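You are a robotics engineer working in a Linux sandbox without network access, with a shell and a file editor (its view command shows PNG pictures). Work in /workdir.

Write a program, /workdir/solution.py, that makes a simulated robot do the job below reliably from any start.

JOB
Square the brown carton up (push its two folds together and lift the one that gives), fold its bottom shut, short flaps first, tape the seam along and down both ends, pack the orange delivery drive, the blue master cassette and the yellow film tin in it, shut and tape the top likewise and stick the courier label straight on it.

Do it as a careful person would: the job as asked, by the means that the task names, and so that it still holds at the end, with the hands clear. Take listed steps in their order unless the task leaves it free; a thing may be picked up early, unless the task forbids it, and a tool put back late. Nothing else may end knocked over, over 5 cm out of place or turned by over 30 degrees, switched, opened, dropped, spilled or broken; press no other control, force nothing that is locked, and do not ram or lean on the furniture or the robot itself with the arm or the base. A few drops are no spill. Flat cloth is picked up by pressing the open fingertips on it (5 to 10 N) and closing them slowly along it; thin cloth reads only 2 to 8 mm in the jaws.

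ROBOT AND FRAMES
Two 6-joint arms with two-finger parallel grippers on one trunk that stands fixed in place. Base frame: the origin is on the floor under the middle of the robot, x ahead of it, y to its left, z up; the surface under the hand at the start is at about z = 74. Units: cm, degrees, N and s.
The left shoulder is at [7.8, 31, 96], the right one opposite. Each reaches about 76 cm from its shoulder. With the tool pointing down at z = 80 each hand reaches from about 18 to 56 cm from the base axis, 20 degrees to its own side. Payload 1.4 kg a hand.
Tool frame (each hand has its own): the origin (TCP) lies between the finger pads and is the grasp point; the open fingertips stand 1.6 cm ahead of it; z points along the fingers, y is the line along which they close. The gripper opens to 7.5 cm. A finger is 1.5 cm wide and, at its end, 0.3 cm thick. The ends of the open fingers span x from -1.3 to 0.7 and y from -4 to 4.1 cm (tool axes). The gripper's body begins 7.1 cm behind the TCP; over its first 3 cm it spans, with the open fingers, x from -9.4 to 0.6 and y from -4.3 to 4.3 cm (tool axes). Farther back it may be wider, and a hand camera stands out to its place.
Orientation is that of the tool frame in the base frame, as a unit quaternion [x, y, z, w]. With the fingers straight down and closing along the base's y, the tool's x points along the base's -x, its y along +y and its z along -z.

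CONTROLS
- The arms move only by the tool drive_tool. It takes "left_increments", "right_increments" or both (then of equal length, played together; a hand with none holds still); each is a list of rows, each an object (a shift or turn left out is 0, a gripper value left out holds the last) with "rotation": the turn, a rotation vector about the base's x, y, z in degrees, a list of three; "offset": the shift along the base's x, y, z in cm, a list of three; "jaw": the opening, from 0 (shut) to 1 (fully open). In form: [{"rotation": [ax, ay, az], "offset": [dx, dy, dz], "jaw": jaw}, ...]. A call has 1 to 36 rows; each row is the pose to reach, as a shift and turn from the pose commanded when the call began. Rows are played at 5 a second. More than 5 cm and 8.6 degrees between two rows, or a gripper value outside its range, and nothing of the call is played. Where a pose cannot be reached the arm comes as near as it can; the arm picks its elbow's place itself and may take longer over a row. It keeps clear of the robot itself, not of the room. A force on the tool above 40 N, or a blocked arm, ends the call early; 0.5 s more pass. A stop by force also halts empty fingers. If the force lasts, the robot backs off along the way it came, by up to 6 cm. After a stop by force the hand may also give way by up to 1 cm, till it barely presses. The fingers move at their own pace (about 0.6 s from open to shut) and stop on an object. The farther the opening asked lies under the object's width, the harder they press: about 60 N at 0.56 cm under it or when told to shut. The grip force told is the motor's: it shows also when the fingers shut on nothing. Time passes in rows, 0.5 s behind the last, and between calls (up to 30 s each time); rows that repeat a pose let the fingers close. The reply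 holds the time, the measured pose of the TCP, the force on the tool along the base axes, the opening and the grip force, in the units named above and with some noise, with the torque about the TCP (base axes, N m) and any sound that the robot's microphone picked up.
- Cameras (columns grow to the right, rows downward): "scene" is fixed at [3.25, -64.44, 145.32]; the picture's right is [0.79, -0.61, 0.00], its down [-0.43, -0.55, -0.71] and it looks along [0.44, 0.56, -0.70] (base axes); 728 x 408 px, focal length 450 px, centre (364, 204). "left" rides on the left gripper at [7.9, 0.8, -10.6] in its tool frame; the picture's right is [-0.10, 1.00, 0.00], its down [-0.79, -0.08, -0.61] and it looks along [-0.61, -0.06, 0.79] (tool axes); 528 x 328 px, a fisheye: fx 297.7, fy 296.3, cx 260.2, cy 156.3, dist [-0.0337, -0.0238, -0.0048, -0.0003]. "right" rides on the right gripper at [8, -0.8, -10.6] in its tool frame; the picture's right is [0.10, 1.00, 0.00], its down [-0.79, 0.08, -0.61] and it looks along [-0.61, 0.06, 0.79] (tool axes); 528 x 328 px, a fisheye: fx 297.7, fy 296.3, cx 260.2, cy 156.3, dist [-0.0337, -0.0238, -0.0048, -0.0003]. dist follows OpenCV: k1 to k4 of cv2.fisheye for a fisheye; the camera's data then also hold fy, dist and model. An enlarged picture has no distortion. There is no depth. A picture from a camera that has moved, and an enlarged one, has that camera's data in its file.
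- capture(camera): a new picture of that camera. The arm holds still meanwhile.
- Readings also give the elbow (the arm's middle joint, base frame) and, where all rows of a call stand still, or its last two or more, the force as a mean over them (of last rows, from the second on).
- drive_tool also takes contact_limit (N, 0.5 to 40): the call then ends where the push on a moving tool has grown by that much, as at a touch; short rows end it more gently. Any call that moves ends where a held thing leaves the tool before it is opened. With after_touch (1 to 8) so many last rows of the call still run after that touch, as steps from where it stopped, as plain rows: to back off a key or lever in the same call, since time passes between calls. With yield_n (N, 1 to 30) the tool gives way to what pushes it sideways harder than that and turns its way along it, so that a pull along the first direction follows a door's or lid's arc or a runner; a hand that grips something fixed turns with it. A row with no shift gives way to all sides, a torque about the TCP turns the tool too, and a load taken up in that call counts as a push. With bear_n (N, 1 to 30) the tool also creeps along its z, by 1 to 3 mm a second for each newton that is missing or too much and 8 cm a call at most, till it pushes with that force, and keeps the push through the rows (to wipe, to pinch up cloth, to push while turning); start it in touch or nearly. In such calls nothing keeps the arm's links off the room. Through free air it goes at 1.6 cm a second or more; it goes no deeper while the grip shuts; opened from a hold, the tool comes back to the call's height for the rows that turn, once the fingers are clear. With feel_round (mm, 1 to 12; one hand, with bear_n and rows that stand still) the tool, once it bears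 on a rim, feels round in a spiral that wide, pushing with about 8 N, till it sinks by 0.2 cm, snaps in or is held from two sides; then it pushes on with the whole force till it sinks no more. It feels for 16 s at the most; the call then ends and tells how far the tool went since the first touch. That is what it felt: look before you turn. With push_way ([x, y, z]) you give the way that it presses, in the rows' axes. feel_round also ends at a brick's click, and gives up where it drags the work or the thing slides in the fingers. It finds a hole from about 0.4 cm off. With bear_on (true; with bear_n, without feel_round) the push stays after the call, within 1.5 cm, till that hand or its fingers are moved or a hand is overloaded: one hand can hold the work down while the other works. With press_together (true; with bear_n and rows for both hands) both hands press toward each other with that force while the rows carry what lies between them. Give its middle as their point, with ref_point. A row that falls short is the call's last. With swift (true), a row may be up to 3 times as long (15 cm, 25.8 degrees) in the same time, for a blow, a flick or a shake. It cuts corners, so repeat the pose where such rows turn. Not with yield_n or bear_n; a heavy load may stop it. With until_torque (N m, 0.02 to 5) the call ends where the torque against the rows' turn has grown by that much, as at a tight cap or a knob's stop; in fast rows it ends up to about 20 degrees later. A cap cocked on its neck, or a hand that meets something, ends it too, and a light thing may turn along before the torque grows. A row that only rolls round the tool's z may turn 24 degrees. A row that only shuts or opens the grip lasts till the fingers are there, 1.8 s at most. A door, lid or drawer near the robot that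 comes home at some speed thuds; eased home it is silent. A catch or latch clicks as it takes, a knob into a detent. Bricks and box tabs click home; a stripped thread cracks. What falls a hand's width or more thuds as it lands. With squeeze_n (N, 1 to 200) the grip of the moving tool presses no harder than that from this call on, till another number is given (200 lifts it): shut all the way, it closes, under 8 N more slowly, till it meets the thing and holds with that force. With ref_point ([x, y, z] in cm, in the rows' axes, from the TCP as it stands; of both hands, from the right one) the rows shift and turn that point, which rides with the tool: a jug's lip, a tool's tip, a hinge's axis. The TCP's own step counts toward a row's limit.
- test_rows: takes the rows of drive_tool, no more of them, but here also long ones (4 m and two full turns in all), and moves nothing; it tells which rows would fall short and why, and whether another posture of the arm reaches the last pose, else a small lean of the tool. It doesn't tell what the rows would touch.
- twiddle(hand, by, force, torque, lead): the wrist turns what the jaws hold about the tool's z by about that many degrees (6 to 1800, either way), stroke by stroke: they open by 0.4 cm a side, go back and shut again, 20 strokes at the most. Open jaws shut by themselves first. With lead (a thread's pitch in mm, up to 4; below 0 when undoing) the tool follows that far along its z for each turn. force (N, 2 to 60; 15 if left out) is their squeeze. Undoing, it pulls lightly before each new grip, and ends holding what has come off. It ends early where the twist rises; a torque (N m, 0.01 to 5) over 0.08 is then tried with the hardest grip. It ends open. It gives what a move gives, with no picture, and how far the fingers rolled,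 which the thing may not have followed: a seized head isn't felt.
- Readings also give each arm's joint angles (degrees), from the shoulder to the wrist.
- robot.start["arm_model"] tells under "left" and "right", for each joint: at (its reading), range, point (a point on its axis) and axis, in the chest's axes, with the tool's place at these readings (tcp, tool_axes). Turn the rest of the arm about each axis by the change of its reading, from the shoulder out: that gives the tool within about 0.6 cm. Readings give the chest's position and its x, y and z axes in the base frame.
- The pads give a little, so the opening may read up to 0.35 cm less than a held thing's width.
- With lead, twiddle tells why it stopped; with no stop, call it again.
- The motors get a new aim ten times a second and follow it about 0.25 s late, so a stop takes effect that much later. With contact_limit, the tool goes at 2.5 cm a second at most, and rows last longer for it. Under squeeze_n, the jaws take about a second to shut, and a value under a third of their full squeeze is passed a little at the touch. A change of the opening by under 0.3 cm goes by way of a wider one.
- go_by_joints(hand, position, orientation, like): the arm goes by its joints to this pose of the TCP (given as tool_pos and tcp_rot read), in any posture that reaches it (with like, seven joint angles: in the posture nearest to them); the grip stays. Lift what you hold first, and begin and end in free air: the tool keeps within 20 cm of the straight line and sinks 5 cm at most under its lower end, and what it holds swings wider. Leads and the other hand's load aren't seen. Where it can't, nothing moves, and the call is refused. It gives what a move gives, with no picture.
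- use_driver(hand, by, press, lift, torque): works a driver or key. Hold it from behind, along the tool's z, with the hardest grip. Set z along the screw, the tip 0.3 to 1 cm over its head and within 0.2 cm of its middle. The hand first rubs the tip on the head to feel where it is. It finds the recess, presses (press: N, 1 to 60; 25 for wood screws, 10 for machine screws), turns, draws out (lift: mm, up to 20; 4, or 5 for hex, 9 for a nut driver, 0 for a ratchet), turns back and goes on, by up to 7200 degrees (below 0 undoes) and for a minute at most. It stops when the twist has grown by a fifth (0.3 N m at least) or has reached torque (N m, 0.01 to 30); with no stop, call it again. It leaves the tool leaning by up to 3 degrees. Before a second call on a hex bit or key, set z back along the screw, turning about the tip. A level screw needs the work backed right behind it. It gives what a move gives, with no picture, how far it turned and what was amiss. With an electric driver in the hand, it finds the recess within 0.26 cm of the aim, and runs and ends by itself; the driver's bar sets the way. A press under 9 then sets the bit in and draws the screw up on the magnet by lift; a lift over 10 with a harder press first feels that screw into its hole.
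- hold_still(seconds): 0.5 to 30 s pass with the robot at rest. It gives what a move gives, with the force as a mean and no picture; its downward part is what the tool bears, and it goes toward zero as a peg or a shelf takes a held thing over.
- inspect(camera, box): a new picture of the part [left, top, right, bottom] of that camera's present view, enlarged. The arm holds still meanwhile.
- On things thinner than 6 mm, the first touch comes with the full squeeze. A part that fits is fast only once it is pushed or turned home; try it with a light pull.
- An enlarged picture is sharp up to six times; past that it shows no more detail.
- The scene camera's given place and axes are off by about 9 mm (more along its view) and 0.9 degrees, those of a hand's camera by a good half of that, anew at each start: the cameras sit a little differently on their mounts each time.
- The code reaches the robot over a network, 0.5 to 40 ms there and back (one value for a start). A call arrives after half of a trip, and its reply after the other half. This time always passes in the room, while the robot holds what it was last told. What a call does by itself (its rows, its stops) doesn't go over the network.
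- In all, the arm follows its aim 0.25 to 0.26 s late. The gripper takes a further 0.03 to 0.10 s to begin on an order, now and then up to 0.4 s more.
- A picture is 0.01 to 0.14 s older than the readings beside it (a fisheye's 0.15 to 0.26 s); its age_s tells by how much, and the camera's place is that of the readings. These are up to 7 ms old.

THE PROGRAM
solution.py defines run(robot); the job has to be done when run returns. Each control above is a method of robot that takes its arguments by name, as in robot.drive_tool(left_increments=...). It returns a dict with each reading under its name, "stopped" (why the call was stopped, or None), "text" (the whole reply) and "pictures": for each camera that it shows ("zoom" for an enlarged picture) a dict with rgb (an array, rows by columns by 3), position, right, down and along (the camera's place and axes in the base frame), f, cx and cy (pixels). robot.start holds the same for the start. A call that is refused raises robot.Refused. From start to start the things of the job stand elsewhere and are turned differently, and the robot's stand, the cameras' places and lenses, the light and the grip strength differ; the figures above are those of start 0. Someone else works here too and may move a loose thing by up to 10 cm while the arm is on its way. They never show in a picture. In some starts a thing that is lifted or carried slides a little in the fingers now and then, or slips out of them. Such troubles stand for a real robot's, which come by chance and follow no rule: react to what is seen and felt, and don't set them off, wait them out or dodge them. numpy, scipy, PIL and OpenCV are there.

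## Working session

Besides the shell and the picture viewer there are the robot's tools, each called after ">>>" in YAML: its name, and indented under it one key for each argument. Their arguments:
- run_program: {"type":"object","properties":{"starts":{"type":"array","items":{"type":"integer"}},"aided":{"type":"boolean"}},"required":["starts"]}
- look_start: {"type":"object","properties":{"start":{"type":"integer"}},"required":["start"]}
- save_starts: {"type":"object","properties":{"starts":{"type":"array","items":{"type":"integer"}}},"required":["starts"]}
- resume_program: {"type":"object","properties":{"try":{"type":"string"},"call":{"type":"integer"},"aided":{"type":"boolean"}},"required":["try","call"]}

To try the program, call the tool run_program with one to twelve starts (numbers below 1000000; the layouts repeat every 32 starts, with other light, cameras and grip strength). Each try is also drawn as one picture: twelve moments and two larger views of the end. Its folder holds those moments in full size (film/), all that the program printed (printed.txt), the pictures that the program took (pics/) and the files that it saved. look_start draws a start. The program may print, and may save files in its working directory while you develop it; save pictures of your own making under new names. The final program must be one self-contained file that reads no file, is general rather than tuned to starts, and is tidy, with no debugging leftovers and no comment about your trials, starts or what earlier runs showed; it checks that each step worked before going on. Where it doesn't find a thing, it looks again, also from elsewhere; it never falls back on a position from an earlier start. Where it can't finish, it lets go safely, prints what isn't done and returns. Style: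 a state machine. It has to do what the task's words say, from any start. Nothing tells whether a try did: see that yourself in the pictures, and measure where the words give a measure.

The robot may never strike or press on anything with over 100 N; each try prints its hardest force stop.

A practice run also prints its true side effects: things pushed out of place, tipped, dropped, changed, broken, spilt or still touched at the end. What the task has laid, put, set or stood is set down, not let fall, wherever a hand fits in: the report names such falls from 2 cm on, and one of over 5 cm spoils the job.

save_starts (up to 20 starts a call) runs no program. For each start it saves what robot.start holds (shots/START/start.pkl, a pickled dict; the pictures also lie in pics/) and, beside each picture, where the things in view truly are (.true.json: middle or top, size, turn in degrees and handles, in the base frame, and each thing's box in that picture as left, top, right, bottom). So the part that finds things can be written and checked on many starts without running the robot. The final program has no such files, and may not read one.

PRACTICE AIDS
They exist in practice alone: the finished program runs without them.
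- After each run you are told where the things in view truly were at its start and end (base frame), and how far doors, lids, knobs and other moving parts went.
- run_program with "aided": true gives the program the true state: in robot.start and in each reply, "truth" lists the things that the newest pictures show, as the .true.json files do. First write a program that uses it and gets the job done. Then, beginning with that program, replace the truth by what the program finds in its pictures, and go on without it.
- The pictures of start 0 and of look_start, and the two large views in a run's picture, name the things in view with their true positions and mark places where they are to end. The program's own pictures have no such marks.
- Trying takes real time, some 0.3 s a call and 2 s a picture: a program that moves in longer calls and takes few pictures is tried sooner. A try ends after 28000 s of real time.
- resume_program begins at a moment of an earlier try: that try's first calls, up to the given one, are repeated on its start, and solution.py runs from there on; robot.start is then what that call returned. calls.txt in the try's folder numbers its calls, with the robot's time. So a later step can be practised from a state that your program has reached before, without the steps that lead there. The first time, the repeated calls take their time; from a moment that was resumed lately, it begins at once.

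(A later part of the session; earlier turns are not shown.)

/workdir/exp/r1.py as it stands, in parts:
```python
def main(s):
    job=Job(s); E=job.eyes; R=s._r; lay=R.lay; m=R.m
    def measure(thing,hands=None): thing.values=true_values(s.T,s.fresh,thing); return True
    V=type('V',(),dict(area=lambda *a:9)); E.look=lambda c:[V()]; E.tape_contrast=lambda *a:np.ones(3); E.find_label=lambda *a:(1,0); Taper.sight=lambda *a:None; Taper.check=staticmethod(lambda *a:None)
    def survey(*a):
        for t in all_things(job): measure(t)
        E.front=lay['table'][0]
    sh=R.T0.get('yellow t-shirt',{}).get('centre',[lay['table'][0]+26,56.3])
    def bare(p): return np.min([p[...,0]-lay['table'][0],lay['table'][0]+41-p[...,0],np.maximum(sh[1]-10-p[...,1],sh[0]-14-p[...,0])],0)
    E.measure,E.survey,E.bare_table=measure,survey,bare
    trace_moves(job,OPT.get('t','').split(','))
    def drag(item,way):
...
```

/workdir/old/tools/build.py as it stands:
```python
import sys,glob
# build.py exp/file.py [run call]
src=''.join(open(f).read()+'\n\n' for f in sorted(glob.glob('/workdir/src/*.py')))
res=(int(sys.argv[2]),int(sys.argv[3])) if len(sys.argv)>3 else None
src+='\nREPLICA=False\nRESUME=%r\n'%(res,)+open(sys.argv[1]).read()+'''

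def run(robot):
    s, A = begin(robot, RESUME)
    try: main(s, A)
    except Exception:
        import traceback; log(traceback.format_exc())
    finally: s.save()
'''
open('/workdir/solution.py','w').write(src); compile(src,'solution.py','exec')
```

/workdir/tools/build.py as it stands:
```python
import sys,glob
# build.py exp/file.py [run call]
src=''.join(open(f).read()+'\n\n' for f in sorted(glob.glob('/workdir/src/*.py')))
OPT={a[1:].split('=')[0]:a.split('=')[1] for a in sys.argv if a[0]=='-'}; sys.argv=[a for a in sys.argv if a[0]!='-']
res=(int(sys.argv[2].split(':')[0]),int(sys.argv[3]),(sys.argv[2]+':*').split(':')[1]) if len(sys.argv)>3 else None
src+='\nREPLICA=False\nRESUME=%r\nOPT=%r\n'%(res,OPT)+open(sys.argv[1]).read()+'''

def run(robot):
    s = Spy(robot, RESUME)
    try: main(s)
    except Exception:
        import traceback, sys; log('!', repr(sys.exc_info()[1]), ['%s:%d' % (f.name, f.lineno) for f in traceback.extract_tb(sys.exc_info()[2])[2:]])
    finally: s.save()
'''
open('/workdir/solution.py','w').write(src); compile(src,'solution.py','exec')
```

```bash
cd /workdir && sed -i 's/Taper.check=staticmethod(lambda \*a:None)/Taper.roll=(lambda r:lambda *a,**k:(r(*a,**k),True)[1])(Taper.roll)/' exp/r1.py && python3 tools/rrun.py exp/r1.py -q 4 7 | tail -5; cat src/c_pilot.py src/e_eyes.py
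```

```text
4 ROOM -8.9 turn_gun.plan {'yaw': 3.0, 'nearer': 0, 'aside': -38.0} ; ! done t563 n356
7 #23 stopped: force stop left q[ 42.  38. 106.  18.  90.  -0.] ; ! Trouble('force stop left q[ 42.  38. 106.  18.  90.  -0.]') ['lay_out:395', 'move:162', 'move:286', 'play:301']
# ---------------------------------------------------------------- finding poses and ways that keep clear

class Pilot:
    """Rates poses by the room that they leave, picks among plans, and takes the hands through free air."""

    AMPLE = 1.5
    ELBOW = 38.0  # with the elbow bent less than this, the force reading is wild
    # Balls that fill a hand, in the tool frame: x, y, z, radius, and the share of the opening that adds to y.
    HAND = np.array([(x, side * y, z, radius, side * share)
                     for x, y, z, radius, share in ((-0.3, 0.1, 1.1, 0.6, 0.5), (-1.0, 0.2, -1.2, 1.2, 0.5),
                                                    (-2.0, 0.4, -4.2, 1.8, 0.5), (-4.6, 0.4, -3.2, 1.4, 0.5),
                                                    (-8.0, 0.5, -5.6, 1.6, 0.5), (-1.0, 2.8, -8.7, 1.8, 0),
                                                    (-7.8, 2.8, -8.7, 1.8, 0))
                     for side in (1, -1)]
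                    + [(-4.4, 0, -12.5, 3.5, 0), (3.5, 0, -12.2, 1.2, 0), (8.7, 0, -11.6, 2.5, 0)])
    FINGERS = 6  # so many of the balls are the fingers' ends

    def __init__(self, arms, things):
        self.arms, self.things = arms, things
        self.cargo = {hand: np.empty((0, 4)) for hand in HANDS}  # balls round what a hand carries

    def solids(self, *spared):
        return Solids([part for thing in self.things if thing not in spared and thing.values is not None
                       for part in thing.parts()])

    def balls(self, hand, joints, opening, laden=True):
        """Centres and radii of balls round a hand, its cargo, upper arm, wrist and forearm."""
        pose, points, axes = self.arms.model[hand].chain(joints)
        own = np.vstack([self.HAND[:, :4] + np.outer(self.HAND[:, 4], (0, opening, 0, 0))] + [self.cargo[hand]] * laden)
        elbow = points[2] + 6 * unit(np.cross(points[3] - points[2], axes[2]))
        wrist = points[4] + np.outer((-3.5, 2.0), SIDE[hand] * axes[4])
        centres = np.vstack([pose @ own[:, :3], np.linspace(points[1], points[2], 5)[2:], wrist, np.linspace(points[3], elbow, 4)])
        return centres, np.r_[own[:, 3], 4.5, 4.5, 6.0, 4.0, 4.5, 6.0, 4.0, 4.0, 5.0]

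    def busy(self, hand):
        return self.arms.aim[hand].force.any() or len(self.cargo[hand]) > 0

    def margin(self, step, avoid=None, opening=0.0, beside=None):
        """The least room in cm at a step, to joint limits (at five degrees a cm), the robot, the table and solids.

        `beside` holds the balls of hands that stay where they are.
        """
        rooms, shapes = [], dict(beside or {})
        for hand, pose in step.items():
            model = self.arms.model[hand]
            joints = model.posture(pose)
            centres, radii = self.balls(hand, joints, opening)
            short = np.linalg.norm(centres[:2].mean(0) - pose @ self.HAND[:2, :3].mean(0))
            rooms.append((centres[:, 2] - radii)[self.FINGERS:len(self.HAND)].min() - TABLE + 1.0)
            if avoid:
                rooms.append((avoid.distance(centres) - radii).min())
            ordered = self.arms.strained(hand, joints, pose)
            if pose.force.any():
                centres = self.balls(hand, ordered, opening)[0]
            shapes[hand] = (centres, radii)
            trunk = np.linalg.norm(np.maximum(centres[:, ::2] - (14.2, 84.5), 0), axis=1)
            shoulder = np.linalg.norm(np.maximum(centres - model.points[0], (-99, -99, 4)) - 4 * Z, axis=1) - 5
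            pole = np.linalg.norm(centres[:, :2] - (-1.5, 0), axis=1) + 1.5
            rooms += [(np.min([trunk, shoulder, pole], 0) - radii).min() - 1.5,
                      min(model.room(joints) - 3, model.room(ordered) - 3, min(joints[2], ordered[2]) - self.ELBOW) / 5 - short]
        if len(shapes) == 2:
            rooms.append(self.apart(*shapes.values()))
        return min(rooms)

    @staticmethod
    def apart(first, second):
        distances = np.linalg.norm(first[0][:, None] - second[0], axis=-1)
        return (distances - 1.2 * (first[1][:, None] + second[1])).min()

    def choose(self, plan, avoid=None, opening=0.0, **ranges):
        """The values, early in their ranges, with which plan(**values) gives steps with ample room; and that room."""
        best = (-math.inf, None, None)
        beside = {hand: self.balls(hand, self.arms.joints(hand), self.arms.width(hand)) for hand in HANDS if self.busy(hand)}
        for ranks in sorted(itertools.product(*(range(len(values)) for values in ranges.values())), key=sum):
            cost, room = 0.08 * sum(ranks), self.AMPLE
            if room - cost <= best[0]:
                break
            choice = {name: values[rank] for (name, values), rank in zip(ranges.items(), ranks)}
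            for step in plan(**choice):
                room = min(room, self.margin(step, avoid, opening, beside))
                if room - cost <= best[0]:
                    break
            else:
                best = (room - cost, choice, room)
        return best[1:]

    def steps(self, plan, *rooms, **ranges):
        """The steps of the plan with the values that choose() picks."""
        return plan(**self.choose(plan, *rooms, **ranges)[0])

    def pair(self, plan, *rooms, **ranges):
        """Steps for both hands together, each with the values that suit it."""
        return together(*(self.steps(plan, *rooms, hand=[hand], **ranges) for hand in HANDS))

    def way(self, hand, places, goal, opening):
        """Poses from a hand's place to the goal that keep clear of the things and the other arm; and the room lacking."""
        arms, model, other = self.arms, self.arms.model[hand], OTHER[hand]
        begin, avoid = places[hand].shifted(NOTHING), self.solids()
        beside = self.balls(other, arms.model[other].solve(places[other])[0], arms.width(other))

        def room(pose):
            return self.margin({hand: pose}, avoid, opening, {other: beside})

        def ladder(pose):
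            rungs = np.array([model.solve(pose.shifted(3 * k * Z), 6.0 if k else 3.0)[0] for k in range(10)])
            rungs[1:, 2] = np.maximum(rungs[1:, 2], self.ELBOW + 8)
            return rungs

        ends = [(pose.p, room(pose) - 0.3) for pose in (begin, goal)]
        ups, downs, rise = ladder(begin), ladder(goal), round((goal.p[2] - begin.p[2]) / 3)
        routes = []
        for up, down in {(0, 0), (1, 1), (3, 0), (0, 3), *((k + max(rise, 0), k + max(-rise, 0)) for k in (0, 1, 2, 4, 6))}:
            first, last = ups[:up + 1], downs[:down + 1][::-1]
            for shoulder, elbow in ((0, 0), (-15, 0), (-25, 22)):
                middle = (first[-1] + last[0]) / 2 + (0, shoulder, elbow, 0, 0, 0)
                routes.append(np.vstack([first, middle, last]))
        best = (math.inf, None, None)
        for knots in sorted(routes, key=lambda knots: np.abs(np.diff(knots, axis=0)).max(1).sum()):
            legs = np.abs(np.diff(knots, axis=0)).max(1)
            cost, poses = 0.01 * legs.sum(), []
            for joints in np.vstack([np.linspace(a, b, int(leg / 5) + 2)[1:] for a, b, leg in zip(knots, knots[1:], legs)]):
                if cost >= best[0]:
                    break
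                poses.append(model.chain(joints)[0])
                wanted = min(2.0, *(least + 0.3 * np.linalg.norm(poses[-1].p - end) for end, least in ends))
                cost += max(0.0, wanted - room(poses[-1])) ** 2
            if cost < best[0]:
                best = (cost, poses[:-1] + [goal], cost - 0.01 * legs.sum())
        return best[1], best[2] + max(0.0, -self.apart(self.balls(hand, downs[0], opening), beside)) ** 2

    def go(self, step, jaws=None, speed=22.0):
        """Take the hands to a step through free air, one after the other; an idle hand makes way if it has to."""
        arms, jaws = self.arms, jaws or {}
        for hand in step:
            arms.anchor(hand)
        orders = [list(order) for order in itertools.permutations(step.items())]
        orders += [[(other, self.parked(other)), *order] for order in orders for other in [OTHER[order[0][0]]]
                   if not self.busy(other)]
        best = (math.inf, None)
        for order in orders:
            places, legs, lack = dict(arms.aim), [], 0.0
            for hand, goal in order:
                if hand in jaws or (places[hand].gap(goal) > (0.1, 0.5)).any():
                    poses, lacking = self.way(hand, places, goal, max(arms.width(hand), jaws.get(hand, 0)))
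                    places[hand], lack = goal, lack + lacking
                    legs.append((hand, poses))
            best = min(best, (lack, legs), key=lambda option: option[0])
            if lack < 0.5:
                break
        for hand, poses in best[1]:
            arms.move(*({hand: pose} for pose in poses), speed=speed, spin=41, jaws={hand: jaws[hand]} if hand in jaws else {})

    @staticmethod
    def parked(hand):
        return finger(hand, (34, 36 * SIDE[hand], 95), 15)

    def park(self, *hands):
        self.go({hand: self.parked(hand) for hand in hands or HANDS})

    def outward(self, hand, point):
        """The heading from a hand's shoulder to a point."""
        return heading(point - self.arms.model[hand].points[0])

    def reach(self, hand, points):
        """The level distance from a hand's shoulder to points."""
        return np.linalg.norm((points - self.arms.model[hand].points[0])[..., :2], axis=-1)
# ---------------------------------------------------------------- finding things

def finger_parts(opening):
    """The fingers as the hand's camera sees them, in the tool frame."""
    sections = ((1.6, 0.3, 0.17, -0.7), (0.9, 0.5, 0.28, -1.4), (-2, 0.6, 0.8, -3.2), (-5, 0.65, 2.05, -5.1), (-6.3, 0.65, 2.25, -6.1))
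    rings = np.array([[(front, thick, z), (back, 0, z), (front, 0.4 * thick, z)] for z, front, thick, back in sections]) + opening / 2 * Y
    return [np.vstack(some) * (1, side, 1) for side in (1, -1) for some in (rings[:3], rings[2:])]


class Eyes:
    """Takes pictures and finds the things in them."""

    # How far off things may be: an arm's joints, its seat's shift and tilt, and its camera's turn; the scene camera's pose.
    FIXES = {**dict.fromkeys(HANDS, (0.5, 0.8, 0.5, 3, 2, 3, 1.2, 0.6, 0.6, 0.4, 1.2, 0.4, 0.4, 0.4)),
             "scene": (0.7, 0.7, 0.7, 0.5, 0.5, 0.5)}
    CELL = 0.5
    MAP = np.stack(np.meshgrid(np.arange(16, 100, CELL), np.arange(-80, 65, CELL), TABLE, indexing="ij"), -1)[:, :, 0]

    def __init__(self, arms, pilot):
        self.arms, self.pilot = arms, pilot
        self.mount = {}  # each camera's pose, a hand's in its tool frame
        self.fixes = {camera: np.zeros(len(spread)) for camera, spread in self.FIXES.items()}
        self.front = None  # x of the table's front edge
        self.worktop = self.bare = None  # on the map: where the job's things may lie, and the distance to other things

    # ---- pictures

    def view(self, camera, picture):
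        """A picture just taken, with the camera where the calibration puts it and the robot's own parts marked."""
        arms, view = self.arms, View.of(picture, (0.2, 0.2) if camera == "scene" else (0.15, 0.35))
        view.camera = camera
        if camera in HANDS:
            fingers = finger_parts(max(arms.width(camera), 0))
            view.pose = self.mount.get(camera) or arms.read_pose(camera).inv() @ view.pose
            view.seen[int(view.project(vec(0.6, 0, -5.8))[1]):] = 0
            sighting = Sighting(view, {"dark": range(4)})
            if camera not in self.mount:
                sighting.spread = np.repeat((0.35, 0.2), 3)
                refine([sighting], lambda _: fingers, vec(0), np.eye(1), (25, 18, 14, 10, 7, 5, 4, 3))
            view.seen &= 1 - cv2.dilate(sighting.silhouette(fingers, range(4), sighting.shift)[0], np.ones((11, 11), np.uint8))
            view.pose, view.angles = sighting.camera(sighting.shift), arms.joints(camera) - arms.model[camera].bias
        self.mount.setdefault(camera, view.pose)
        self.place(view)
        for hand in set(HANDS) - {camera}:
            centres, radii = self.pilot.balls(hand, arms.joints(hand), arms.width(hand), laden=False)
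            links = np.vstack([np.linspace(end, centres[-1], 9) for end in (arms.model[hand].points[0], centres[-4])])
            view.hide(np.vstack([centres, links]), np.r_[radii + 1.8, [5.0] * len(links)])
        return view

    def place(self, view):
        """Set a view's pose by the calibration; returns how it shifts and turns with each of its camera's fixes."""
        fixes, mount = self.fixes[view.camera], self.mount[view.camera]
        if view.camera not in HANDS:
            view.pose = Pose(mount.p + fixes[:3], from_rotvec(fixes[3:]) @ mount.R)
            return np.eye(6)
        model = self.arms.model[view.camera]
        model.bias = fixes[:6].copy()
        model.seat = placing(model.points[0], model.points[0] + fixes[6:9], from_rotvec([*fixes[9:11], 0]))
        tool, points, axes = model.chain(view.angles + model.bias)
        view.pose = tool @ Pose(R=from_rotvec(fixes[11:])) @ mount
        points, axes = np.vstack([points, points[[0, 0]], [tool.p] * 3]), np.vstack([axes, X, Y, tool.R.T])
        return np.insert(np.hstack([np.radians(np.cross(axes, view.pose.p - points)), axes]), 6, np.eye(3, 6), 0).T

    def look(self, cameras):
        self.arms.rest()
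        return [self.view(camera, self.arms.robot.capture(camera=camera)["pictures"][camera]) for camera in cameras]

    def lookout(self, targets, radius, aside=0, lean=10):
        """Take the hands to where their cameras see the targets past the open fingers, and take their pictures."""
        pilot, step, distance = self.pilot, {}, 22 + 0.9 * radius

        def plan(hand, yaw, pitch, share):
            sight = vec(8.0, 0, -10.6) + share * distance * turn(Y, -np.clip(20 + radius, 25, 34)) @ Z
            axes = turn(Z, pilot.outward(hand, targets[hand]) - SIDE[hand] * yaw) @ turn(Y, -pitch) @ DOWN
            return [{**step, hand: placing(sight, targets[hand], axes)}]

        for hand in targets:
            (step,) = pilot.steps(plan, pilot.solids(), OPENING, hand=[hand], share=(1.0, 0.85, 1.2, 1.45),
                                  yaw=sorted(range(-60, max(aside, 60) + 1, 15), key=lambda yaw: abs(yaw - aside)),
                                  pitch=sorted(range(-20, 41, 10), key=lambda pitch: abs(pitch - lean)))
        pilot.go(step, dict.fromkeys(targets, OPENING))
        return self.look(targets)

    def mosaic(self, views, colour, height):
        """On the map, from -1 to 1, how well the views agree on a colour at a height over the table."""
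        grid, votes, weights = self.MAP + height * Z, 0.0, 0.0
        for view in views:
            sharpness = (view.focal[0] / np.linalg.norm(grid - view.pose.p, axis=-1) / view.doubt[0]) ** 2
            votes = votes + sharpness * view.sample(grid, view.colour(colour))
            weights = weights + sharpness * view.sample(grid, view.seen.astype(np.float32))
        return votes / (weights + 3.0)

    # ---- finding one thing

    def search(self, thing, views, allowed, rest):
        """The values, with x and y where the map allows, at which a thing's patches match the views best from above."""
        parts = thing.parts([0, 0, 0, *rest])
        count = int((np.linalg.norm(np.vstack(parts)[:, :2], axis=1).max() + 3) / self.CELL)
        steps = np.arange(-count, count + 1) * self.CELL
        grid = slab(steps, steps, [0]).reshape(len(steps), len(steps), 3)
        layers, taken = [], np.False_
        for colour, chosen in reversed(thing.patches.items()):
            columns = Solids([np.vstack([parts[k] * (1, 1, 0) + z * Z for z in (-99, 99)]) for k in chosen])
            distance = columns.distance(grid)
            inside, ring = distance < 0, (distance > 1) & (distance < 3) & (colour != "pale")
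            template = (inside & ~taken) / (inside & ~taken).sum() - 0.5 * ring / max(ring.sum(), 1)
            layers.append((self.mosaic(views, colour, parts[chosen[0]][:, 2].max() - TABLE), template))
            taken = inside | taken
        best = (-math.inf, None)
        for yaw in thing.YAWS:
            spin = cv2.getRotationMatrix2D((count, count), yaw, 1)
            scores = sum(cv2.filter2D(votes, -1, cv2.warpAffine(template, spin, template.shape), borderType=cv2.BORDER_CONSTANT)
                         for votes, template in layers) + 9 * allowed
            if scores.max() > best[0]:
                best = (scores.max(), vec(*self.MAP.reshape(-1, 3)[scores.argmax(), :2], yaw, *rest))
        return best[1]

    @staticmethod
    def sightings(thing, views, values, spare=3.0, detail=10):
        middle, radius = thing.bounds(values)
        cuts = [view.facing(middle, radius + spare, int(detail * min(radius + spare, 20))) for view in views]
        return [Sighting(cut, thing.patches) for cut in cuts if cut.seen.mean() > 0.25]

    def fit(self, thing, views, guess):
        """The share of a thing's outline that agrees with the views near a guess, and its values there."""
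        size, rough = len(guess), self.sightings(thing, views, guess, 6.0, 3)
        guess = climb(lambda tried: sum(sighting.cover(parts, sighting.shift) for parts in [thing.parts(tried)] for sighting in rough),
                      np.array(guess, float), np.diag((0.4, 0.4, 2.5, 2.5)[:size]))
        sightings = self.sightings(thing, views, guess)
        ties = np.diag(1 / vec(3, 3, 15, 10)[:size])
        return refine(sightings, thing.parts, guess, ties, (10, 7, 5, 4, 3))[::-1] if sightings else (0.0, guess)

    def measure(self, thing, views, allowed=None):
        """Bring a thing's values up to date from the views, searching near it or where allowed; tells if they show it."""
        fits = [self.fit(thing, views, thing.values)]
        if fits[0][0] < 0.75:
            if allowed is None:
                allowed = np.linalg.norm(self.MAP - thing.frame.p, axis=-1) < 14
            fits += [self.fit(thing, views, self.search(thing, views, allowed, rest)) for rest in thing.variants()]
        share, values = max(fits, key=lambda fit: fit[0])
        if share > 0.4:
            thing.values = values
        return share > 0.4

    def locate(self, thing, hands=HANDS):
        """Look at a thing, from other sides and over the whole table if need be; returns the views that show it."""
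        for aside, lean, wider in ((0, 10, 0), (35, 0, 8), (-35, 20, 8), (0, 0, 4), (20, 25, 0)):
            if wider == 4:
                thing.values = self.search(thing, self.look_round(), self.worktop, thing.values[3:])
            middle, radius = thing.bounds()
            views = self.lookout(dict.fromkeys(hands, middle), radius + wider, aside, lean)
            if len(hands) > 1 or wider:
                views += self.look(["scene"])
            if self.measure(thing, views) and np.linalg.norm(thing.bounds()[0] - middle) < 4 + wider:
                return views
        raise Trouble(f"the {thing.name} was not found")

    @staticmethod
    def find_label(views, frame):
        """How well the colourless label stands out from the carton near a frame, from -1 to 1, and its yaw in the frame."""
        grid = sheet(12, 8)
        template = np.clip(4 * (np.abs(grid) - (5, 2.8, 1)).max(-1), -1, 1)
        colours = [(2 * ramp(view.strength, 0.2, 0.4) - 1) * view.seen for view in views]

        def match(values):
            points = frame @ Pose((*values[:2], 0), turn(Z, values[2])) @ grid
            return np.mean([template * view.sample(points, colour) for view, colour in zip(views, colours)])

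        values = climb(match, np.zeros(3), np.diag((0.15, 0.15, 0.7)))
        return match(values), values[2]

    @staticmethod
    def tape_contrast(views, frame, xs):
        """For places along a frame's x axis, the step in colour at both edges of the tape; NaN where it is hidden."""
        ys, best, middle = np.arange(-50, 51) / 10, np.full(len(xs), np.nan), np.arange(35, 66)
        grid = frame @ slab(np.add.outer(xs, (-0.3, 0, 0.3)).ravel(), ys, [0]).reshape(-1, len(ys), 3)
        for view in views:
            logs = cv2.blur(np.log(view.sample(grid, view.smooth) + 4), (7, 3))[1::3]
            steps = [logs[:, middle + 18 * side] - logs[:, middle + 30 * side] for side in (1, -1)]
            contrast = np.sqrt(np.maximum((steps[0] * steps[1]).sum(-1), 0))
            shows = view.sample(grid, view.seen)[1::3, 15:-15].all(1) & (unit(frame.inv() @ view.pose.p)[2] > 0.2)
            best = np.fmax(best, np.where(shows, contrast[:, contrast[shows].sum(0).argmax()], np.nan))
        return best

    # ---- the first look round

    def look_round(self):
        return (self.lookout({"left": vec(54, 30, TABLE), "right": vec(52, -42, TABLE)}, 24, lean=5) + self.look(["scene"]) +
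                self.lookout({"left": vec(60, 12, TABLE), "right": vec(56, -8, TABLE)}, 28, lean=10))

    def calibrate(self, carton, views):
        """Find the flat carton and the errors of the arms and cameras together; returns the share of outline that agrees."""
        for first in (True, False):
            parts, (middle, _) = carton.parts(), carton.bounds()
            sightings, levers, ties = [], [], [np.diag(1 / np.concatenate([(9, 9, 30), *self.FIXES.values()]))]
            for view in views:
                lever = np.hstack([np.zeros((6, 3))] + [self.place(view) if camera == view.camera else np.zeros((6, len(fixes)))
                                                        for camera, fixes in self.fixes.items()])
                if view.camera in HANDS:  # the fingertips lie near where they are read
                    to_tool = view.pose.R @ self.mount[view.camera].inv().p
                    ties.append((lever[:3] + np.cross(np.radians(lever[3:]), to_tool, axis=0)) / 1.2)
                whole = Sighting(view, carton.patches)
                shift = climb(lambda tried: whole.cover(parts, tried), np.zeros(6), np.eye(6)[3:]) if first else np.zeros(6)
                sighting = Sighting(view.facing(view.pose @ (whole.camera(shift).inv() @ middle), 24, 220), carton.patches)
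                sighting.shift, sighting.spread = shift, sighting.spread * (1.0 if first else 0.4)
                sightings.append(sighting)
                levers.append(lever)
            values, share = refine(sightings, lambda tried: carton.parts([*tried[:3], carton.FLAT]),
                                   np.r_[carton.values[:3], -np.concatenate(list(self.fixes.values()))], np.vstack(ties),
                                   (25, 18, 14, 10, 7, 5) if first else (10, 7, 5, 4, 3), levers)
            carton.values[:3] = values[:3]
            for fixes, change in zip(self.fixes.values(), np.split(values[3:], (14, 28))):
                fixes += change
        return share

    def survey(self, carton, others):
        """Find the carton and calibrate on it; then map the table and find the other things roughly."""
        arms = self.arms
        views = [] if self.mount else [self.view(camera, picture) for camera, picture in arms.robot.start["pictures"].items()]
        views += self.look_round()
        carton.values = self.search(carton, views, self.MAP[..., 0] < 66, [carton.FLAT])
        close = []
        for aside, lean in ((0, 5), (45, -10), (40, 30), (-40, 30), (-45, -5)):
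            close += self.lookout(dict.fromkeys(HANDS, carton.bounds()[0]), 16, aside, lean)
        if self.calibrate(carton, close + [view for view in views if view.camera == "scene"]) < 0.55:
            self.fixes = {camera: 0 * fixes for camera, fixes in self.fixes.items()}
            raise Trouble("the flat carton was not found")
        views += close
        for view in views:
            self.place(view)
        arms.aim = {hand: arms.pose(hand) for hand in HANDS}
        pale, (x, y, _) = self.mosaic(views, "pale", 0), np.moveaxis(self.MAP, -1, 0)
        share = (pale > 0.2).mean(1)[x[:, 0] < 48]
        self.front = x[np.argmax(share[2:] - share[:-2]) + 1, 0]
        self.worktop = (x > self.front) & (x < self.front + 48) & (y < 40)
        for thing in others:
            thing.values = self.search(thing, views, self.worktop, [])
        known = (self.pilot.solids().distance(self.MAP + 0.5 * Z) < 5) & self.worktop
        bare = cv2.medianBlur(((pale > -0.3) & (x > self.front) | known).astype(np.uint8), 9)
        self.bare = cv2.distanceTransform(bare, cv2.DIST_L2, 5) * self.CELL

    def bare_table(self, points):
        """How far points are from the table's edges and from what lies on it besides the job's things."""
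        cells = np.clip(np.round((points - self.MAP[0, 0])[..., :2] / self.CELL).astype(int), 0, np.subtract(self.bare.shape, 1))
        return self.bare[cells[..., 0], cells[..., 1]]
```

```bash
cd /workdir && cp -r src old/src_1350 && python3 tools/build.py exp/a2.py
```

```text
(no output)
```

>>> run_program:
  starts: [44,45,46,47,48,49,50,51,52,53,74,33]
  aided: true

```text
start 44: the program ran to its end; ended at 895 s after 658 calls; force stops 0; side effects: none; picture: runs/080_start44/film.png
truly, at the start (base frame, cm): orange delivery drive middle [38.6, 14.6, 75.0], turned -168.0 degrees; brown carton inside top [42.5, -6.9, 80.8], turned -94.0 degrees; blue master cassette middle [49.5, 10.2, 74.8], turned -102.0 degrees; yellow film tin middle [58.3, 9.6, 75.0], turned -57.0 degrees; courier label middle [69.3, 10.1, 81.5], turned -83.0 degrees; brown carton back bottom flap middle [37.6, -19.6, 75.0], turned to 0.0 degrees (shut 90.0, open 0.0); brown carton front bottom flap middle [38.6, -6.6, 74.2], turned to 0.0 degrees (shut 90.0, open 0.0); brown carton right bottom flap middle [37.7, -23.1, 74.4], turned to -0.0 degrees (shut 90.0, open 0.0); brown carton left bottom flap middle [39.2, -3.2, 74.8], turned to 0.0 degrees (shut 90.0, open 0.0); brown carton back wall middle [45.7, -20.2, 75.0], turned to 178.0 degrees (shut 90.0, open 0.0); brown carton right wall middle [45.4, -23.7, 74.4], turned to 2.0 degrees (shut 90.0, open 0.0); brown carton left wall middle [46.9, -3.8, 74.8], turned to 2.0 degrees (shut 90.0, open 0.0); brown carton back top flap middle [53.8, -20.9, 75.0], turned to 0.0 degrees (shut 90.0, open 0.0); brown carton front top flap middle [54.8, -7.9, 74.2], turned to 0.0 degrees (shut 90.0, open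 0.0); brown carton right top flap middle [53.1, -24.3, 74.4], turned to -0.0 degrees (shut 90.0, open 0.0); brown carton left top flap middle [54.7, -4.4, 74.8], turned to 0.0 degrees (shut 90.0, open 0.0)
truly, at the end (base frame, cm): brown carton middle [41.1, -10.3, 79.0], turned 154.0 degrees; courier label middle [44.6, -4.2, 84.0], turned -114.0 degrees; red tape gun middle [52.9, -44.1, 76.9], turned 0.0 degrees; brown carton front top flap middle [42.5, -7.3, 83.8], turned to 90.3 degrees (shut 90.0, open 0.0); brown carton left top flap middle [50.1, -7.2, 83.4], turned to 90.0 degrees (shut 90.0, open 0.0); yellow t-shirt middle [57.8, 56.2, 77.1], its own corners (two of the hem, then the upper outer ends) [[55.4, 53.6, 74.1], [56.4, 59.4, 74.1], [54.9, 65.4, 74.1], [62.4, 51.6, 74.1]], the middle of its top edge [58.9, 57.8, 79.8], 20% lying open; brown carton right top flap middle [37.7, -1.3, 83.4], turned to 90.0 degrees (shut 90.0, open 0.0); brown carton front bottom flap middle [42.5, -7.3, 74.2], turned to 90.0 degrees (shut 90.0, open 0.0); brown carton left wall middle [53.1, -8.6, 79.0], turned to 89.3 degrees (shut 90.0, open 0.0); brown carton back top flap middle [45.3, -1.2, 83.8], turned to 90.3 degrees (shut 90.0, open 0.0); brown carton right wall middle [34.7, 0.2, 79.0], turned to 89.3 degrees (shut 90.0, open 0.0); brown carton back wall middle [46.7, 1.8, 79.0], turned to 90.7 degrees (shut 90.0, open 0.0)
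truly, parts that move: brown carton back bottom flap turns from 90 (shut) to 0 (open) degrees: 0 at the start, -2.6 to 90.7 on the way, 90 at the end; brown carton front bottom flap turns from 90 (shut) to 0 (open) degrees: 0 at the start, -2.5 to 90.6 on the way, 90 at the end; brown carton right bottom flap turns from 90 (shut) to 0 (open) degrees: -0 at the start, -0 to 158.9 on the way, 89.7 at the end; brown carton left bottom flap turns from 90 (shut) to 0 (open) degrees: 0 at the start, 0 to 159 on the way, 89.8 at the end; brown carton back wall turns from 90 (shut) to 0 (open) degrees: 178 at the start, 68.3 to 178 on the way, 90.7 at the end; brown carton right wall turns from 90 (shut) to 0 (open) degrees: 2 at the start, 2 to 111.7 on the way, 89.3 at the end; brown carton left wall turns from 90 (shut) to 0 (open) degrees: 2 at the start, 2 to 111.7 on the way, 89.3 at the end; brown carton back top flap turns from 90 (shut) to 0 (open) degrees: 0 at the start, -2.3 to 90.4 on the way, 90.3 at the end

start 45: the program ran to its end; ended at 807 s after 598 calls; force stops 0; side effects: none; picture: runs/080_start45/film.png
truly, at the start (base frame, cm): brown carton middle [40.9, -4.3, 74.2], turned -82.0 degrees; orange delivery drive middle [53.6, 27.8, 75.0], turned -125.0 degrees; brown carton inside top [36.7, -4.9, 80.8], turned -82.0 degrees; blue master cassette middle [40.1, 17.4, 74.8], turned -180.0 degrees; yellow film tin middle [42.9, 26.2, 75.0], turned -175.0 degrees; courier label middle [63.9, 27.0, 81.5], turned -88.0 degrees; brown carton left bottom flap middle [32.7, -1.9, 74.8], turned to 0.0 degrees (shut 90.0, open 0.0); brown carton front bottom flap middle [32.8, -5.4, 74.2], turned to 0.0 degrees (shut 90.0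, open 0.0); brown carton back bottom flap middle [34.5, -18.3, 75.0], turned to 0.0 degrees (shut 90.0, open 0.0); brown carton left wall middle [40.4, -0.9, 74.8], turned to 2.0 degrees (shut 90.0, open 0.0); brown carton back wall middle [42.6, -17.2, 75.0], turned to 178.0 degrees (shut 90.0, open 0.0); brown carton left top flap middle [48.1, 0.2, 74.8], turned to 0.0 degrees (shut 90.0, open 0.0); brown carton front top flap middle [48.9, -3.3, 74.2], turned to 0.0 degrees (shut 90.0, open 0.0); brown carton back top flap middle [50.7, -16.1, 75.0], turned to 0.0 degrees (shut 90.0, open 0.0); red tape gun middle [45.7, -33.5, 76.9], turned -1.0 degrees; label feeder middle [67.2, 27.1, 77.7], turned -88.0 degrees
truly, at the end (base frame, cm): brown carton middle [41.0, -9.9, 79.0], turned 154.0 degrees; courier label middle [44.3, -4.0, 84.0], turned -114.0 degrees; red tape gun middle [45.7, -33.7, 76.9], turned -1.0 degrees; brown carton front top flap middle [42.5, -6.9, 83.8], turned to 90.3 degrees (shut 90.0, open 0.0); brown carton front bottom flap middle [42.5, -6.9, 74.2], turned to 90.0 degrees (shut 90.0, open 0.0); brown carton right top flap middle [37.5, -0.6, 83.3], turned to 91.4 degrees (shut 90.0, open 0.0); brown carton left wall middle [52.8, -8.2, 79.0], turned to 87.0 degrees (shut 90.0, open 0.0); brown carton back top flap middle [44.8, -0.6, 83.8], turned to 90.3 degrees (shut 90.0, open 0.0); brown carton right wall middle [34.5, 0.7, 79.0], turned to 87.0 degrees (shut 90.0, open 0.0); brown carton back wall middle [46.3, 2.4, 79.0], turned to 93.0 degrees (shut 90.0, open 0.0); label feeder middle [67.2, 27.1, 77.7], turned -88.0 degrees; yellow t-shirt middle [52.8, 66.3, 77.2], its own corners (two of the hem, then the upper outer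 ends) [[50.4, 63.6, 74.1], [51.4, 69.4, 74.1], [49.9, 75.4, 74.1], [57.4, 61.6, 74.1]], the middle of its top edge [54.0, 68.0, 79.8], 20% lying open
truly, parts that move: brown carton left bottom flap turns from 90 (shut) to 0 (open) degrees: 0 at the start, 0 to 159 on the way, 89.8 at the end; brown carton front bottom flap turns from 90 (shut) to 0 (open) degrees: 0 at the start, -1.5 to 90.6 on the way, 90 at the end; brown carton back bottom flap turns from 90 (shut) to 0 (open) degrees: 0 at the start, -2.2 to 90.6 on the way, 90 at the end; brown carton left wall turns from 90 (shut) to 0 (open) degrees: 2 at the start, 2 to 111.5 on the way, 87 at the end; brown carton back wall turns from 90 (shut) to 0 (open) degrees: 178 at the start, 68.5 to 178 on the way, 93 at the end; brown carton left top flap turns from 90 (shut) to 0 (open) degrees: 0 at the start, 0 to 157 on the way, 89.9 at the end; brown carton front top flap turns from 90 (shut) to 0 (open) degrees: 0 at the start, -1.5 to 90.4 on the way, 90.3 at the end; brown carton back top flap turns from 90 (shut) to 0 (open) degrees: 0 at the start, -1.5 to 90.4 on the way, 90.3 at the end

start 46: the program ran to its end; ended at 827 s after 585 calls; force stops 0; side effects: none; picture: runs/080_start46/film.png
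truly, at the start (base frame, cm): brown carton middle [39.8, -14.3, 74.2], turned -108.0 degrees; orange delivery drive middle [42.7, 17.4, 75.0], turned 93.0 degrees; brown carton inside top [35.8, -13.0, 80.8], turned -108.0 degrees; blue master cassette middle [49.1, 5.3, 74.8], turned -117.0 degrees; yellow film tin middle [61.7, 2.5, 75.0], turned 89.0 degrees; courier label middle [63.0, 17.0, 81.5], turned -69.0 degrees; brown carton back wall middle [35.8, -26.7, 75.0], turned to 178.0 degrees (shut 90.0, open 0.0); brown carton back bottom flap middle [28.0, -24.1, 75.0], turned to 0.0 degrees (shut 90.0, open 0.0); brown carton front bottom flap middle [32.1, -11.8, 74.2], turned to 0.0 degrees (shut 90.0, open 0.0); brown carton left bottom flap middle [33.6, -8.6, 74.8], turned to 0.0 degrees (shut 90.0, open 0.0); brown carton left wall middle [40.9, -11.0, 74.8], turned to 2.0 degrees (shut 90.0, open 0.0); brown carton right bottom flap middle [27.3, -27.6, 74.4], turned to -0.0 degrees (shut 90.0, open 0.0); brown carton right wall middle [34.7, -30.0, 74.4], turned to 2.0 degrees (shut 90.0, open 0.0); brown carton back top flap middle [43.5, -29.2, 75.0], turned to 0.0 degrees (shut 90.0, open 0.0); brown carton front top flap middle [47.5, -16.8, 74.2], turned to 0.0 degrees (shut 90.0, open 0.0); brown carton left top flap middle [48.3, -13.4, 74.8], turned to 0.0 degrees (shut 90.0, open 0.0)
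truly, at the end (base frame, cm): brown carton middle [42.1, -9.3, 79.0], turned 158.0 degrees; courier label middle [45.5, -2.9, 84.0], turned -111.0 degrees; red tape gun middle [48.1, -44.0, 76.9], turned 15.0 degrees; brown carton front top flap middle [43.4, -6.2, 83.8], turned to 90.3 degrees (shut 90.0, open 0.0); yellow t-shirt middle [52.7, 56.2, 76.8], its own corners (two of the hem, then the upper outer ends) [[50.3, 53.6, 74.1], [51.4, 59.5, 74.1], [50.1, 65.5, 74.1], [57.4, 51.6, 74.1]], the middle of its top edge [53.6, 57.3, 79.1], 20% lying open; brown carton right top flap middle [38.2, -0.4, 83.4], turned to 89.9 degrees (shut 90.0, open 0.0); brown carton front bottom flap middle [43.4, -6.2, 74.2], turned to 90.0 degrees (shut 90.0, open 0.0); brown carton left wall middle [54.0, -6.9, 79.0], turned to 89.1 degrees (shut 90.0, open 0.0); brown carton right wall middle [35.2, 0.8, 79.0], turned to 89.1 degrees (shut 90.0, open 0.0); brown carton back wall middle [47.0, 3.1, 79.0], turned to 90.9 degrees (shut 90.0, open 0.0); brown carton back top flap middle [45.8, 0.1, 83.8], turned to 90.3 degrees (shut 90.0, open 0.0); label feeder middle [66.1, 18.2, 77.7], turned -69.0 degrees
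truly, parts that move: brown carton back wall turns from 90 (shut) to 0 (open) degrees: 178 at the start, 66.8 to 178 on the way, 90.9 at the end; brown carton back bottom flap turns from 90 (shut) to 0 (open) degrees: 0 at the start, -2.7 to 90.5 on the way, 90 at the end; brown carton front bottom flap turns from 90 (shut) to 0 (open) degrees: 0 at the start, -1.5 to 90.6 on the way, 90 at the end; brown carton left bottom flap turns from 90 (shut) to 0 (open) degrees: 0 at the start, 0 to 160 on the way, 89.8 at the end; brown carton left wall turns from 90 (shut) to 0 (open) degrees: 2 at the start, 2 to 113.2 on the way, 89.1 at the end; brown carton right bottom flap turns from 90 (shut) to 0 (open) degrees: -0 at the start, -0 to 157.9 on the way, 89.8 at the end; brown carton right wall turns from 90 (shut) to 0 (open) degrees: 2 at the start, 2 to 113.2 on the way, 89.1 at the end; brown carton back top flap turns from 90 (shut) to 0 (open) degrees: 0 at the start, -1.3 to 90.4 on the way, 90.3 at the end

start 47: the program ran to its end; ended at 794 s after 591 calls; force stops 0; side effects: none; picture: runs/080_start47/film.png
truly, at the start (base frame, cm): brown carton middle [43.5, -7.0, 74.2], turned -63.0 degrees; orange delivery drive middle [35.7, 20.0, 75.0], turned -57.0 degrees; brown carton inside top [39.8, -8.9, 80.8], turned -63.0 degrees; blue master cassette middle [47.2, 24.7, 74.8], turned 168.0 degrees; yellow film tin middle [49.4, 11.1, 75.0], turned 46.0 degrees; courier label middle [64.0, 22.1, 81.5], turned -100.0 degrees; brown carton left bottom flap middle [35.0, -7.4, 74.8], turned to 0.0 degrees (shut 90.0, open 0.0); brown carton front bottom flap middle [36.3, -10.7, 74.2], turned to 0.0 degrees (shut 90.0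, open 0.0); brown carton left wall middle [41.9, -3.9, 74.8], turned to 2.0 degrees (shut 90.0, open 0.0); brown carton back bottom flap middle [42.1, -22.3, 75.0], turned to 0.0 degrees (shut 90.0, open 0.0); brown carton left top flap middle [48.8, -0.4, 74.8], turned to 0.0 degrees (shut 90.0, open 0.0); brown carton front top flap middle [50.8, -3.4, 74.2], turned to 0.0 degrees (shut 90.0, open 0.0); brown carton back wall middle [49.4, -18.6, 75.0], turned to 178.0 degrees (shut 90.0, open 0.0); brown carton back top flap middle [56.6, -15.0, 75.0], turned to 0.0 degrees (shut 90.0, open 0.0); label feeder middle [67.3, 21.5, 77.7], turned -100.0 degrees; red tape gun middle [46.6, -36.5, 76.9], turned 1.0 degrees
truly, at the end (base frame, cm): brown carton middle [40.6, -10.5, 79.0], turned 154.0 degrees; courier label middle [43.9, -4.6, 84.0], turned -115.0 degrees; red tape gun middle [47.1, -37.3, 76.9], turned 1.0 degrees; brown carton front top flap middle [42.1, -7.5, 83.8], turned to 90.3 degrees (shut 90.0, open 0.0); brown carton left top flap middle [49.4, -7.4, 83.4], turned to 89.9 degrees (shut 90.0, open 0.0); brown carton front bottom flap middle [42.1, -7.5, 74.2], turned to 90.0 degrees (shut 90.0, open 0.0); brown carton right top flap middle [37.1, -1.2, 83.3], turned to 91.6 degrees (shut 90.0, open 0.0); brown carton left wall middle [52.4, -8.7, 79.0], turned to 87.0 degrees (shut 90.0, open 0.0); yellow t-shirt middle [52.8, 61.3, 77.2], its own corners (two of the hem, then the upper outer ends) [[50.4, 58.6, 74.1], [51.4, 64.4, 74.1], [49.9, 70.4, 74.1], [57.4, 56.6, 74.1]], the middle of its top edge [54.0, 63.0, 79.8], 20% lying open; brown carton back top flap middle [44.4, -1.1, 83.8], turned to 90.3 degrees (shut 90.0, open 0.0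); brown carton right wall middle [34.1, 0.1, 79.0], turned to 87.0 degrees (shut 90.0, open 0.0); brown carton back wall middle [45.9, 1.8, 79.0], turned to 93.0 degrees (shut 90.0, open 0.0); label feeder middle [67.3, 21.5, 77.7], turned -100.0 degrees
truly, parts that move: brown carton left bottom flap turns from 90 (shut) to 0 (open) degrees: 0 at the start, 0 to 159.4 on the way, 89.8 at the end; brown carton front bottom flap turns from 90 (shut) to 0 (open) degrees: 0 at the start, -3.2 to 90.8 on the way, 90 at the end; brown carton left wall turns from 90 (shut) to 0 (open) degrees: 2 at the start, 2 to 112.9 on the way, 87 at the end; brown carton back bottom flap turns from 90 (shut) to 0 (open) degrees: 0 at the start, -2.6 to 90.8 on the way, 90 at the end; brown carton left top flap turns from 90 (shut) to 0 (open) degrees: 0 at the start, 0 to 157 on the way, 89.9 at the end; brown carton front top flap turns from 90 (shut) to 0 (open) degrees: 0 at the start, -1.5 to 90.4 on the way, 90.3 at the end; brown carton back wall turns from 90 (shut) to 0 (open) degrees: 178 at the start, 67.1 to 178 on the way, 93 at the end; brown carton back top flap turns from 90 (shut) to 0 (open) degrees: 0 at the start, -1.3 to 90.4 on the way, 90.3 at the end

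start 48: the program ran to its end; ended at 829 s after 606 calls; force stops 0; side effects: none; picture: runs/080_start48/film.png
truly, at the start (base frame, cm): brown carton middle [43.2, -15.5, 74.2], turned -72.0 degrees; orange delivery drive middle [41.0, 5.1, 75.0], turned -91.0 degrees; brown carton inside top [39.2, -16.8, 80.8], turned -72.0 degrees; blue master cassette middle [53.7, 4.3, 74.8], turned 177.0 degrees; yellow film tin middle [63.1, -10.2, 75.0], turned -53.0 degrees; courier label middle [65.0, 14.9, 81.5], turned -96.0 degrees; brown carton front bottom flap middle [35.5, -18.0, 74.2], turned to 0.0 degrees (shut 90.0, open 0.0); brown carton left bottom flap middle [34.7, -14.5, 74.8], turned to 0.0 degrees (shut 90.0, open 0.0); brown carton back bottom flap middle [39.5, -30.4, 75.0], turned to 0.0 degrees (shut 90.0, open 0.0); brown carton left wall middle [42.1, -12.1, 74.8], turned to 2.0 degrees (shut 90.0, open 0.0); brown carton back wall middle [47.2, -27.8, 75.0], turned to 178.0 degrees (shut 90.0, open 0.0); brown carton left top flap middle [49.5, -9.7, 74.8], turned to 0.0 degrees (shut 90.0, open 0.0); brown carton front top flap middle [50.9, -13.0, 74.2], turned to 0.0 degrees (shut 90.0, open 0.0); brown carton back top flap middle [54.9, -25.3, 75.0], turned to 0.0 degrees (shut 90.0, open 0.0); red tape gun middle [52.7, -47.4, 76.9], turned -4.0 degrees; label feeder middle [68.2, 14.6, 77.7], turned -96.0 degrees
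truly, at the end (base frame, cm): brown carton middle [40.9, -11.0, 79.0], turned 157.0 degrees; courier label middle [44.1, -4.7, 84.0], turned -112.0 degrees; red tape gun middle [52.4, -48.1, 76.9], turned -3.0 degrees; brown carton front top flap middle [42.2, -7.9, 83.8], turned to 90.3 degrees (shut 90.0, open 0.0); yellow t-shirt middle [57.8, 51.3, 77.2], its own corners (two of the hem, then the upper outer ends) [[55.4, 48.6, 74.1], [56.4, 54.4, 74.1], [54.9, 60.4, 74.1], [62.4, 46.6, 74.1]], the middle of its top edge [59.0, 52.9, 79.8], 20% lying open; brown carton right top flap middle [37.1, -2.1, 83.4], turned to 90.0 degrees (shut 90.0, open 0.0); brown carton front bottom flap middle [42.2, -7.9, 74.2], turned to 90.0 degrees (shut 90.0, open 0.0); brown carton left wall middle [52.8, -8.6, 79.0], turned to 89.3 degrees (shut 90.0, open 0.0); brown carton back top flap middle [44.6, -1.6, 83.8], turned to 90.3 degrees (shut 90.0, open 0.0); brown carton right wall middle [34.0, -0.8, 79.0], turned to 89.3 degrees (shut 90.0, open 0.0); brown carton back wall middle [45.9, 1.5, 79.0], turned to 90.7 degrees (shut 90.0, open 0.0)
truly, parts that move: brown carton front bottom flap turns from 90 (shut) to 0 (open) degrees: 0 at the start, -2.5 to 90.6 on the way, 90 at the end; brown carton left bottom flap turns from 90 (shut) to 0 (open) degrees: 0 at the start, 0 to 158.6 on the way, 89.8 at the end; brown carton back bottom flap turns from 90 (shut) to 0 (open) degrees: 0 at the start, -2.7 to 90.6 on the way, 90.3 at the end; brown carton left wall turns from 90 (shut) to 0 (open) degrees: 2 at the start, 2 to 112.7 on the way, 89.3 at the end; brown carton back wall turns from 90 (shut) to 0 (open) degrees: 178 at the start, 67.3 to 178 on the way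, 90.7 at the end; brown carton left top flap turns from 90 (shut) to 0 (open) degrees: 0 at the start, 0 to 156.5 on the way, 90 at the end; brown carton front top flap turns from 90 (shut) to 0 (open) degrees: 0 at the start, -1.7 to 90.4 on the way, 90.3 at the end; brown carton back top flap turns from 90 (shut) to 0 (open) degrees: 0 at the start, -1.9 to 90.4 on the way, 90.3 at the end

start 49: the program ran to its end; ended at 836 s after 600 calls; force stops 0; side effects: none; picture: runs/080_start49/film.png
truly, at the start (base frame, cm): orange delivery drive middle [45.3, 10.0, 75.0], turned -76.0 degrees; brown carton inside top [46.6, -7.1, 80.8], turned -125.0 degrees; blue master cassette middle [55.5, 26.7, 74.8], turned -11.0 degrees; yellow film tin middle [43.4, 28.8, 75.0], turned 146.0 degrees; courier label middle [57.6, 10.7, 81.5], turned -91.0 degrees; brown carton back bottom flap middle [35.9, -15.5, 75.0], turned to 0.0 degrees (shut 90.0, open 0.0); brown carton right bottom flap middle [34.2, -18.6, 74.4], turned to -0.0 degrees (shut 90.0, open 0.0); brown carton front bottom flap middle [43.4, -4.9, 74.2], turned to 0.0 degrees (shut 90.0, open 0.0); brown carton left bottom flap middle [45.7, -2.2, 74.8], turned to 0.0 degrees (shut 90.0, open 0.0); brown carton back wall middle [42.5, -20.2, 75.0], turned to 178.0 degrees (shut 90.0, open 0.0); brown carton right wall middle [40.5, -23.1, 74.4], turned to 2.0 degrees (shut 90.0, open 0.0); brown carton left wall middle [52.0, -6.7, 74.8], turned to 2.0 degrees (shut 90.0, open 0.0); brown carton back top flap middle [49.2, -24.9, 75.0], turned to 0.0 degrees (shut 90.0, open 0.0); brown carton right top flap middle [46.8, -27.5, 74.4], turned to -0.0 degrees (shut 90.0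, open 0.0); brown carton front top flap middle [56.7, -14.3, 74.2], turned to 0.0 degrees (shut 90.0, open 0.0); brown carton left top flap middle [58.4, -11.2, 74.8], turned to 0.0 degrees (shut 90.0, open 0.0)
truly, at the end (base frame, cm): brown carton middle [47.7, 1.3, 79.0], turned -26.0 degrees; courier label middle [45.7, -5.1, 84.0], turned -115.0 degrees; red tape gun middle [51.9, -40.2, 76.9], turned 8.0 degrees; brown carton back wall middle [42.4, -10.9, 79.0], turned to 93.0 degrees (shut 90.0, open 0.0); brown carton back top flap middle [43.9, -8.0, 83.8], turned to 90.2 degrees (shut 90.0, open 0.0); brown carton left top flap middle [39.0, -1.6, 83.4], turned to 90.0 degrees (shut 90.0, open 0.0); brown carton right wall middle [54.2, -9.3, 79.0], turned to 87.0 degrees (shut 90.0, open 0.0); brown carton front top flap middle [46.3, -1.7, 83.8], turned to 90.3 degrees (shut 90.0, open 0.0); brown carton left wall middle [35.9, -0.3, 79.0], turned to 87.0 degrees (shut 90.0, open 0.0); yellow t-shirt middle [57.8, 61.3, 77.2], its own corners (two of the hem, then the upper outer ends) [[55.4, 58.6, 74.1], [56.4, 64.4, 74.1], [54.9, 70.4, 74.1], [62.4, 56.6, 74.1]], the middle of its top edge [59.0, 63.0, 79.8], 20% lying open; label feeder middle [60.9, 10.6, 77.7], turned -91.0 degrees
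truly, parts that move: brown carton back bottom flap turns from 90 (shut) to 0 (open) degrees: 0 at the start, -4.6 to 90.6 on the way, 90 at the end; brown carton right bottom flap turns from 90 (shut) to 0 (open) degrees: -0 at the start, -0 to 157.7 on the way, 89.8 at the end; brown carton front bottom flap turns from 90 (shut) to 0 (open) degrees: 0 at the start, -2 to 90.5 on the way, 90.2 at the end; brown carton left bottom flap turns from 90 (shut) to 0 (open) degrees: 0 at the start, 0 to 160 on the way, 89.7 at the end; brown carton back wall turns from 90 (shut) to 0 (open) degrees: 178 at the start, 67.9 to 178 on the way, 93 at the end; brown carton right wall turns from 90 (shut) to 0 (open) degrees: 2 at the start, 2 to 112.1 on the way, 87 at the end; brown carton left wall turns from 90 (shut) to 0 (open) degrees: 2 at the start, 2 to 112.1 on the way, 87 at the end; brown carton back top flap turns from 90 (shut) to 0 (open) degrees: 0 at the start, -1.4 to 90.5 on the way, 90.2 at the end

start 50: the program ran to its end; ended at 821 s after 582 calls; force stops 0; side effects: none; picture: runs/080_start50/film.png
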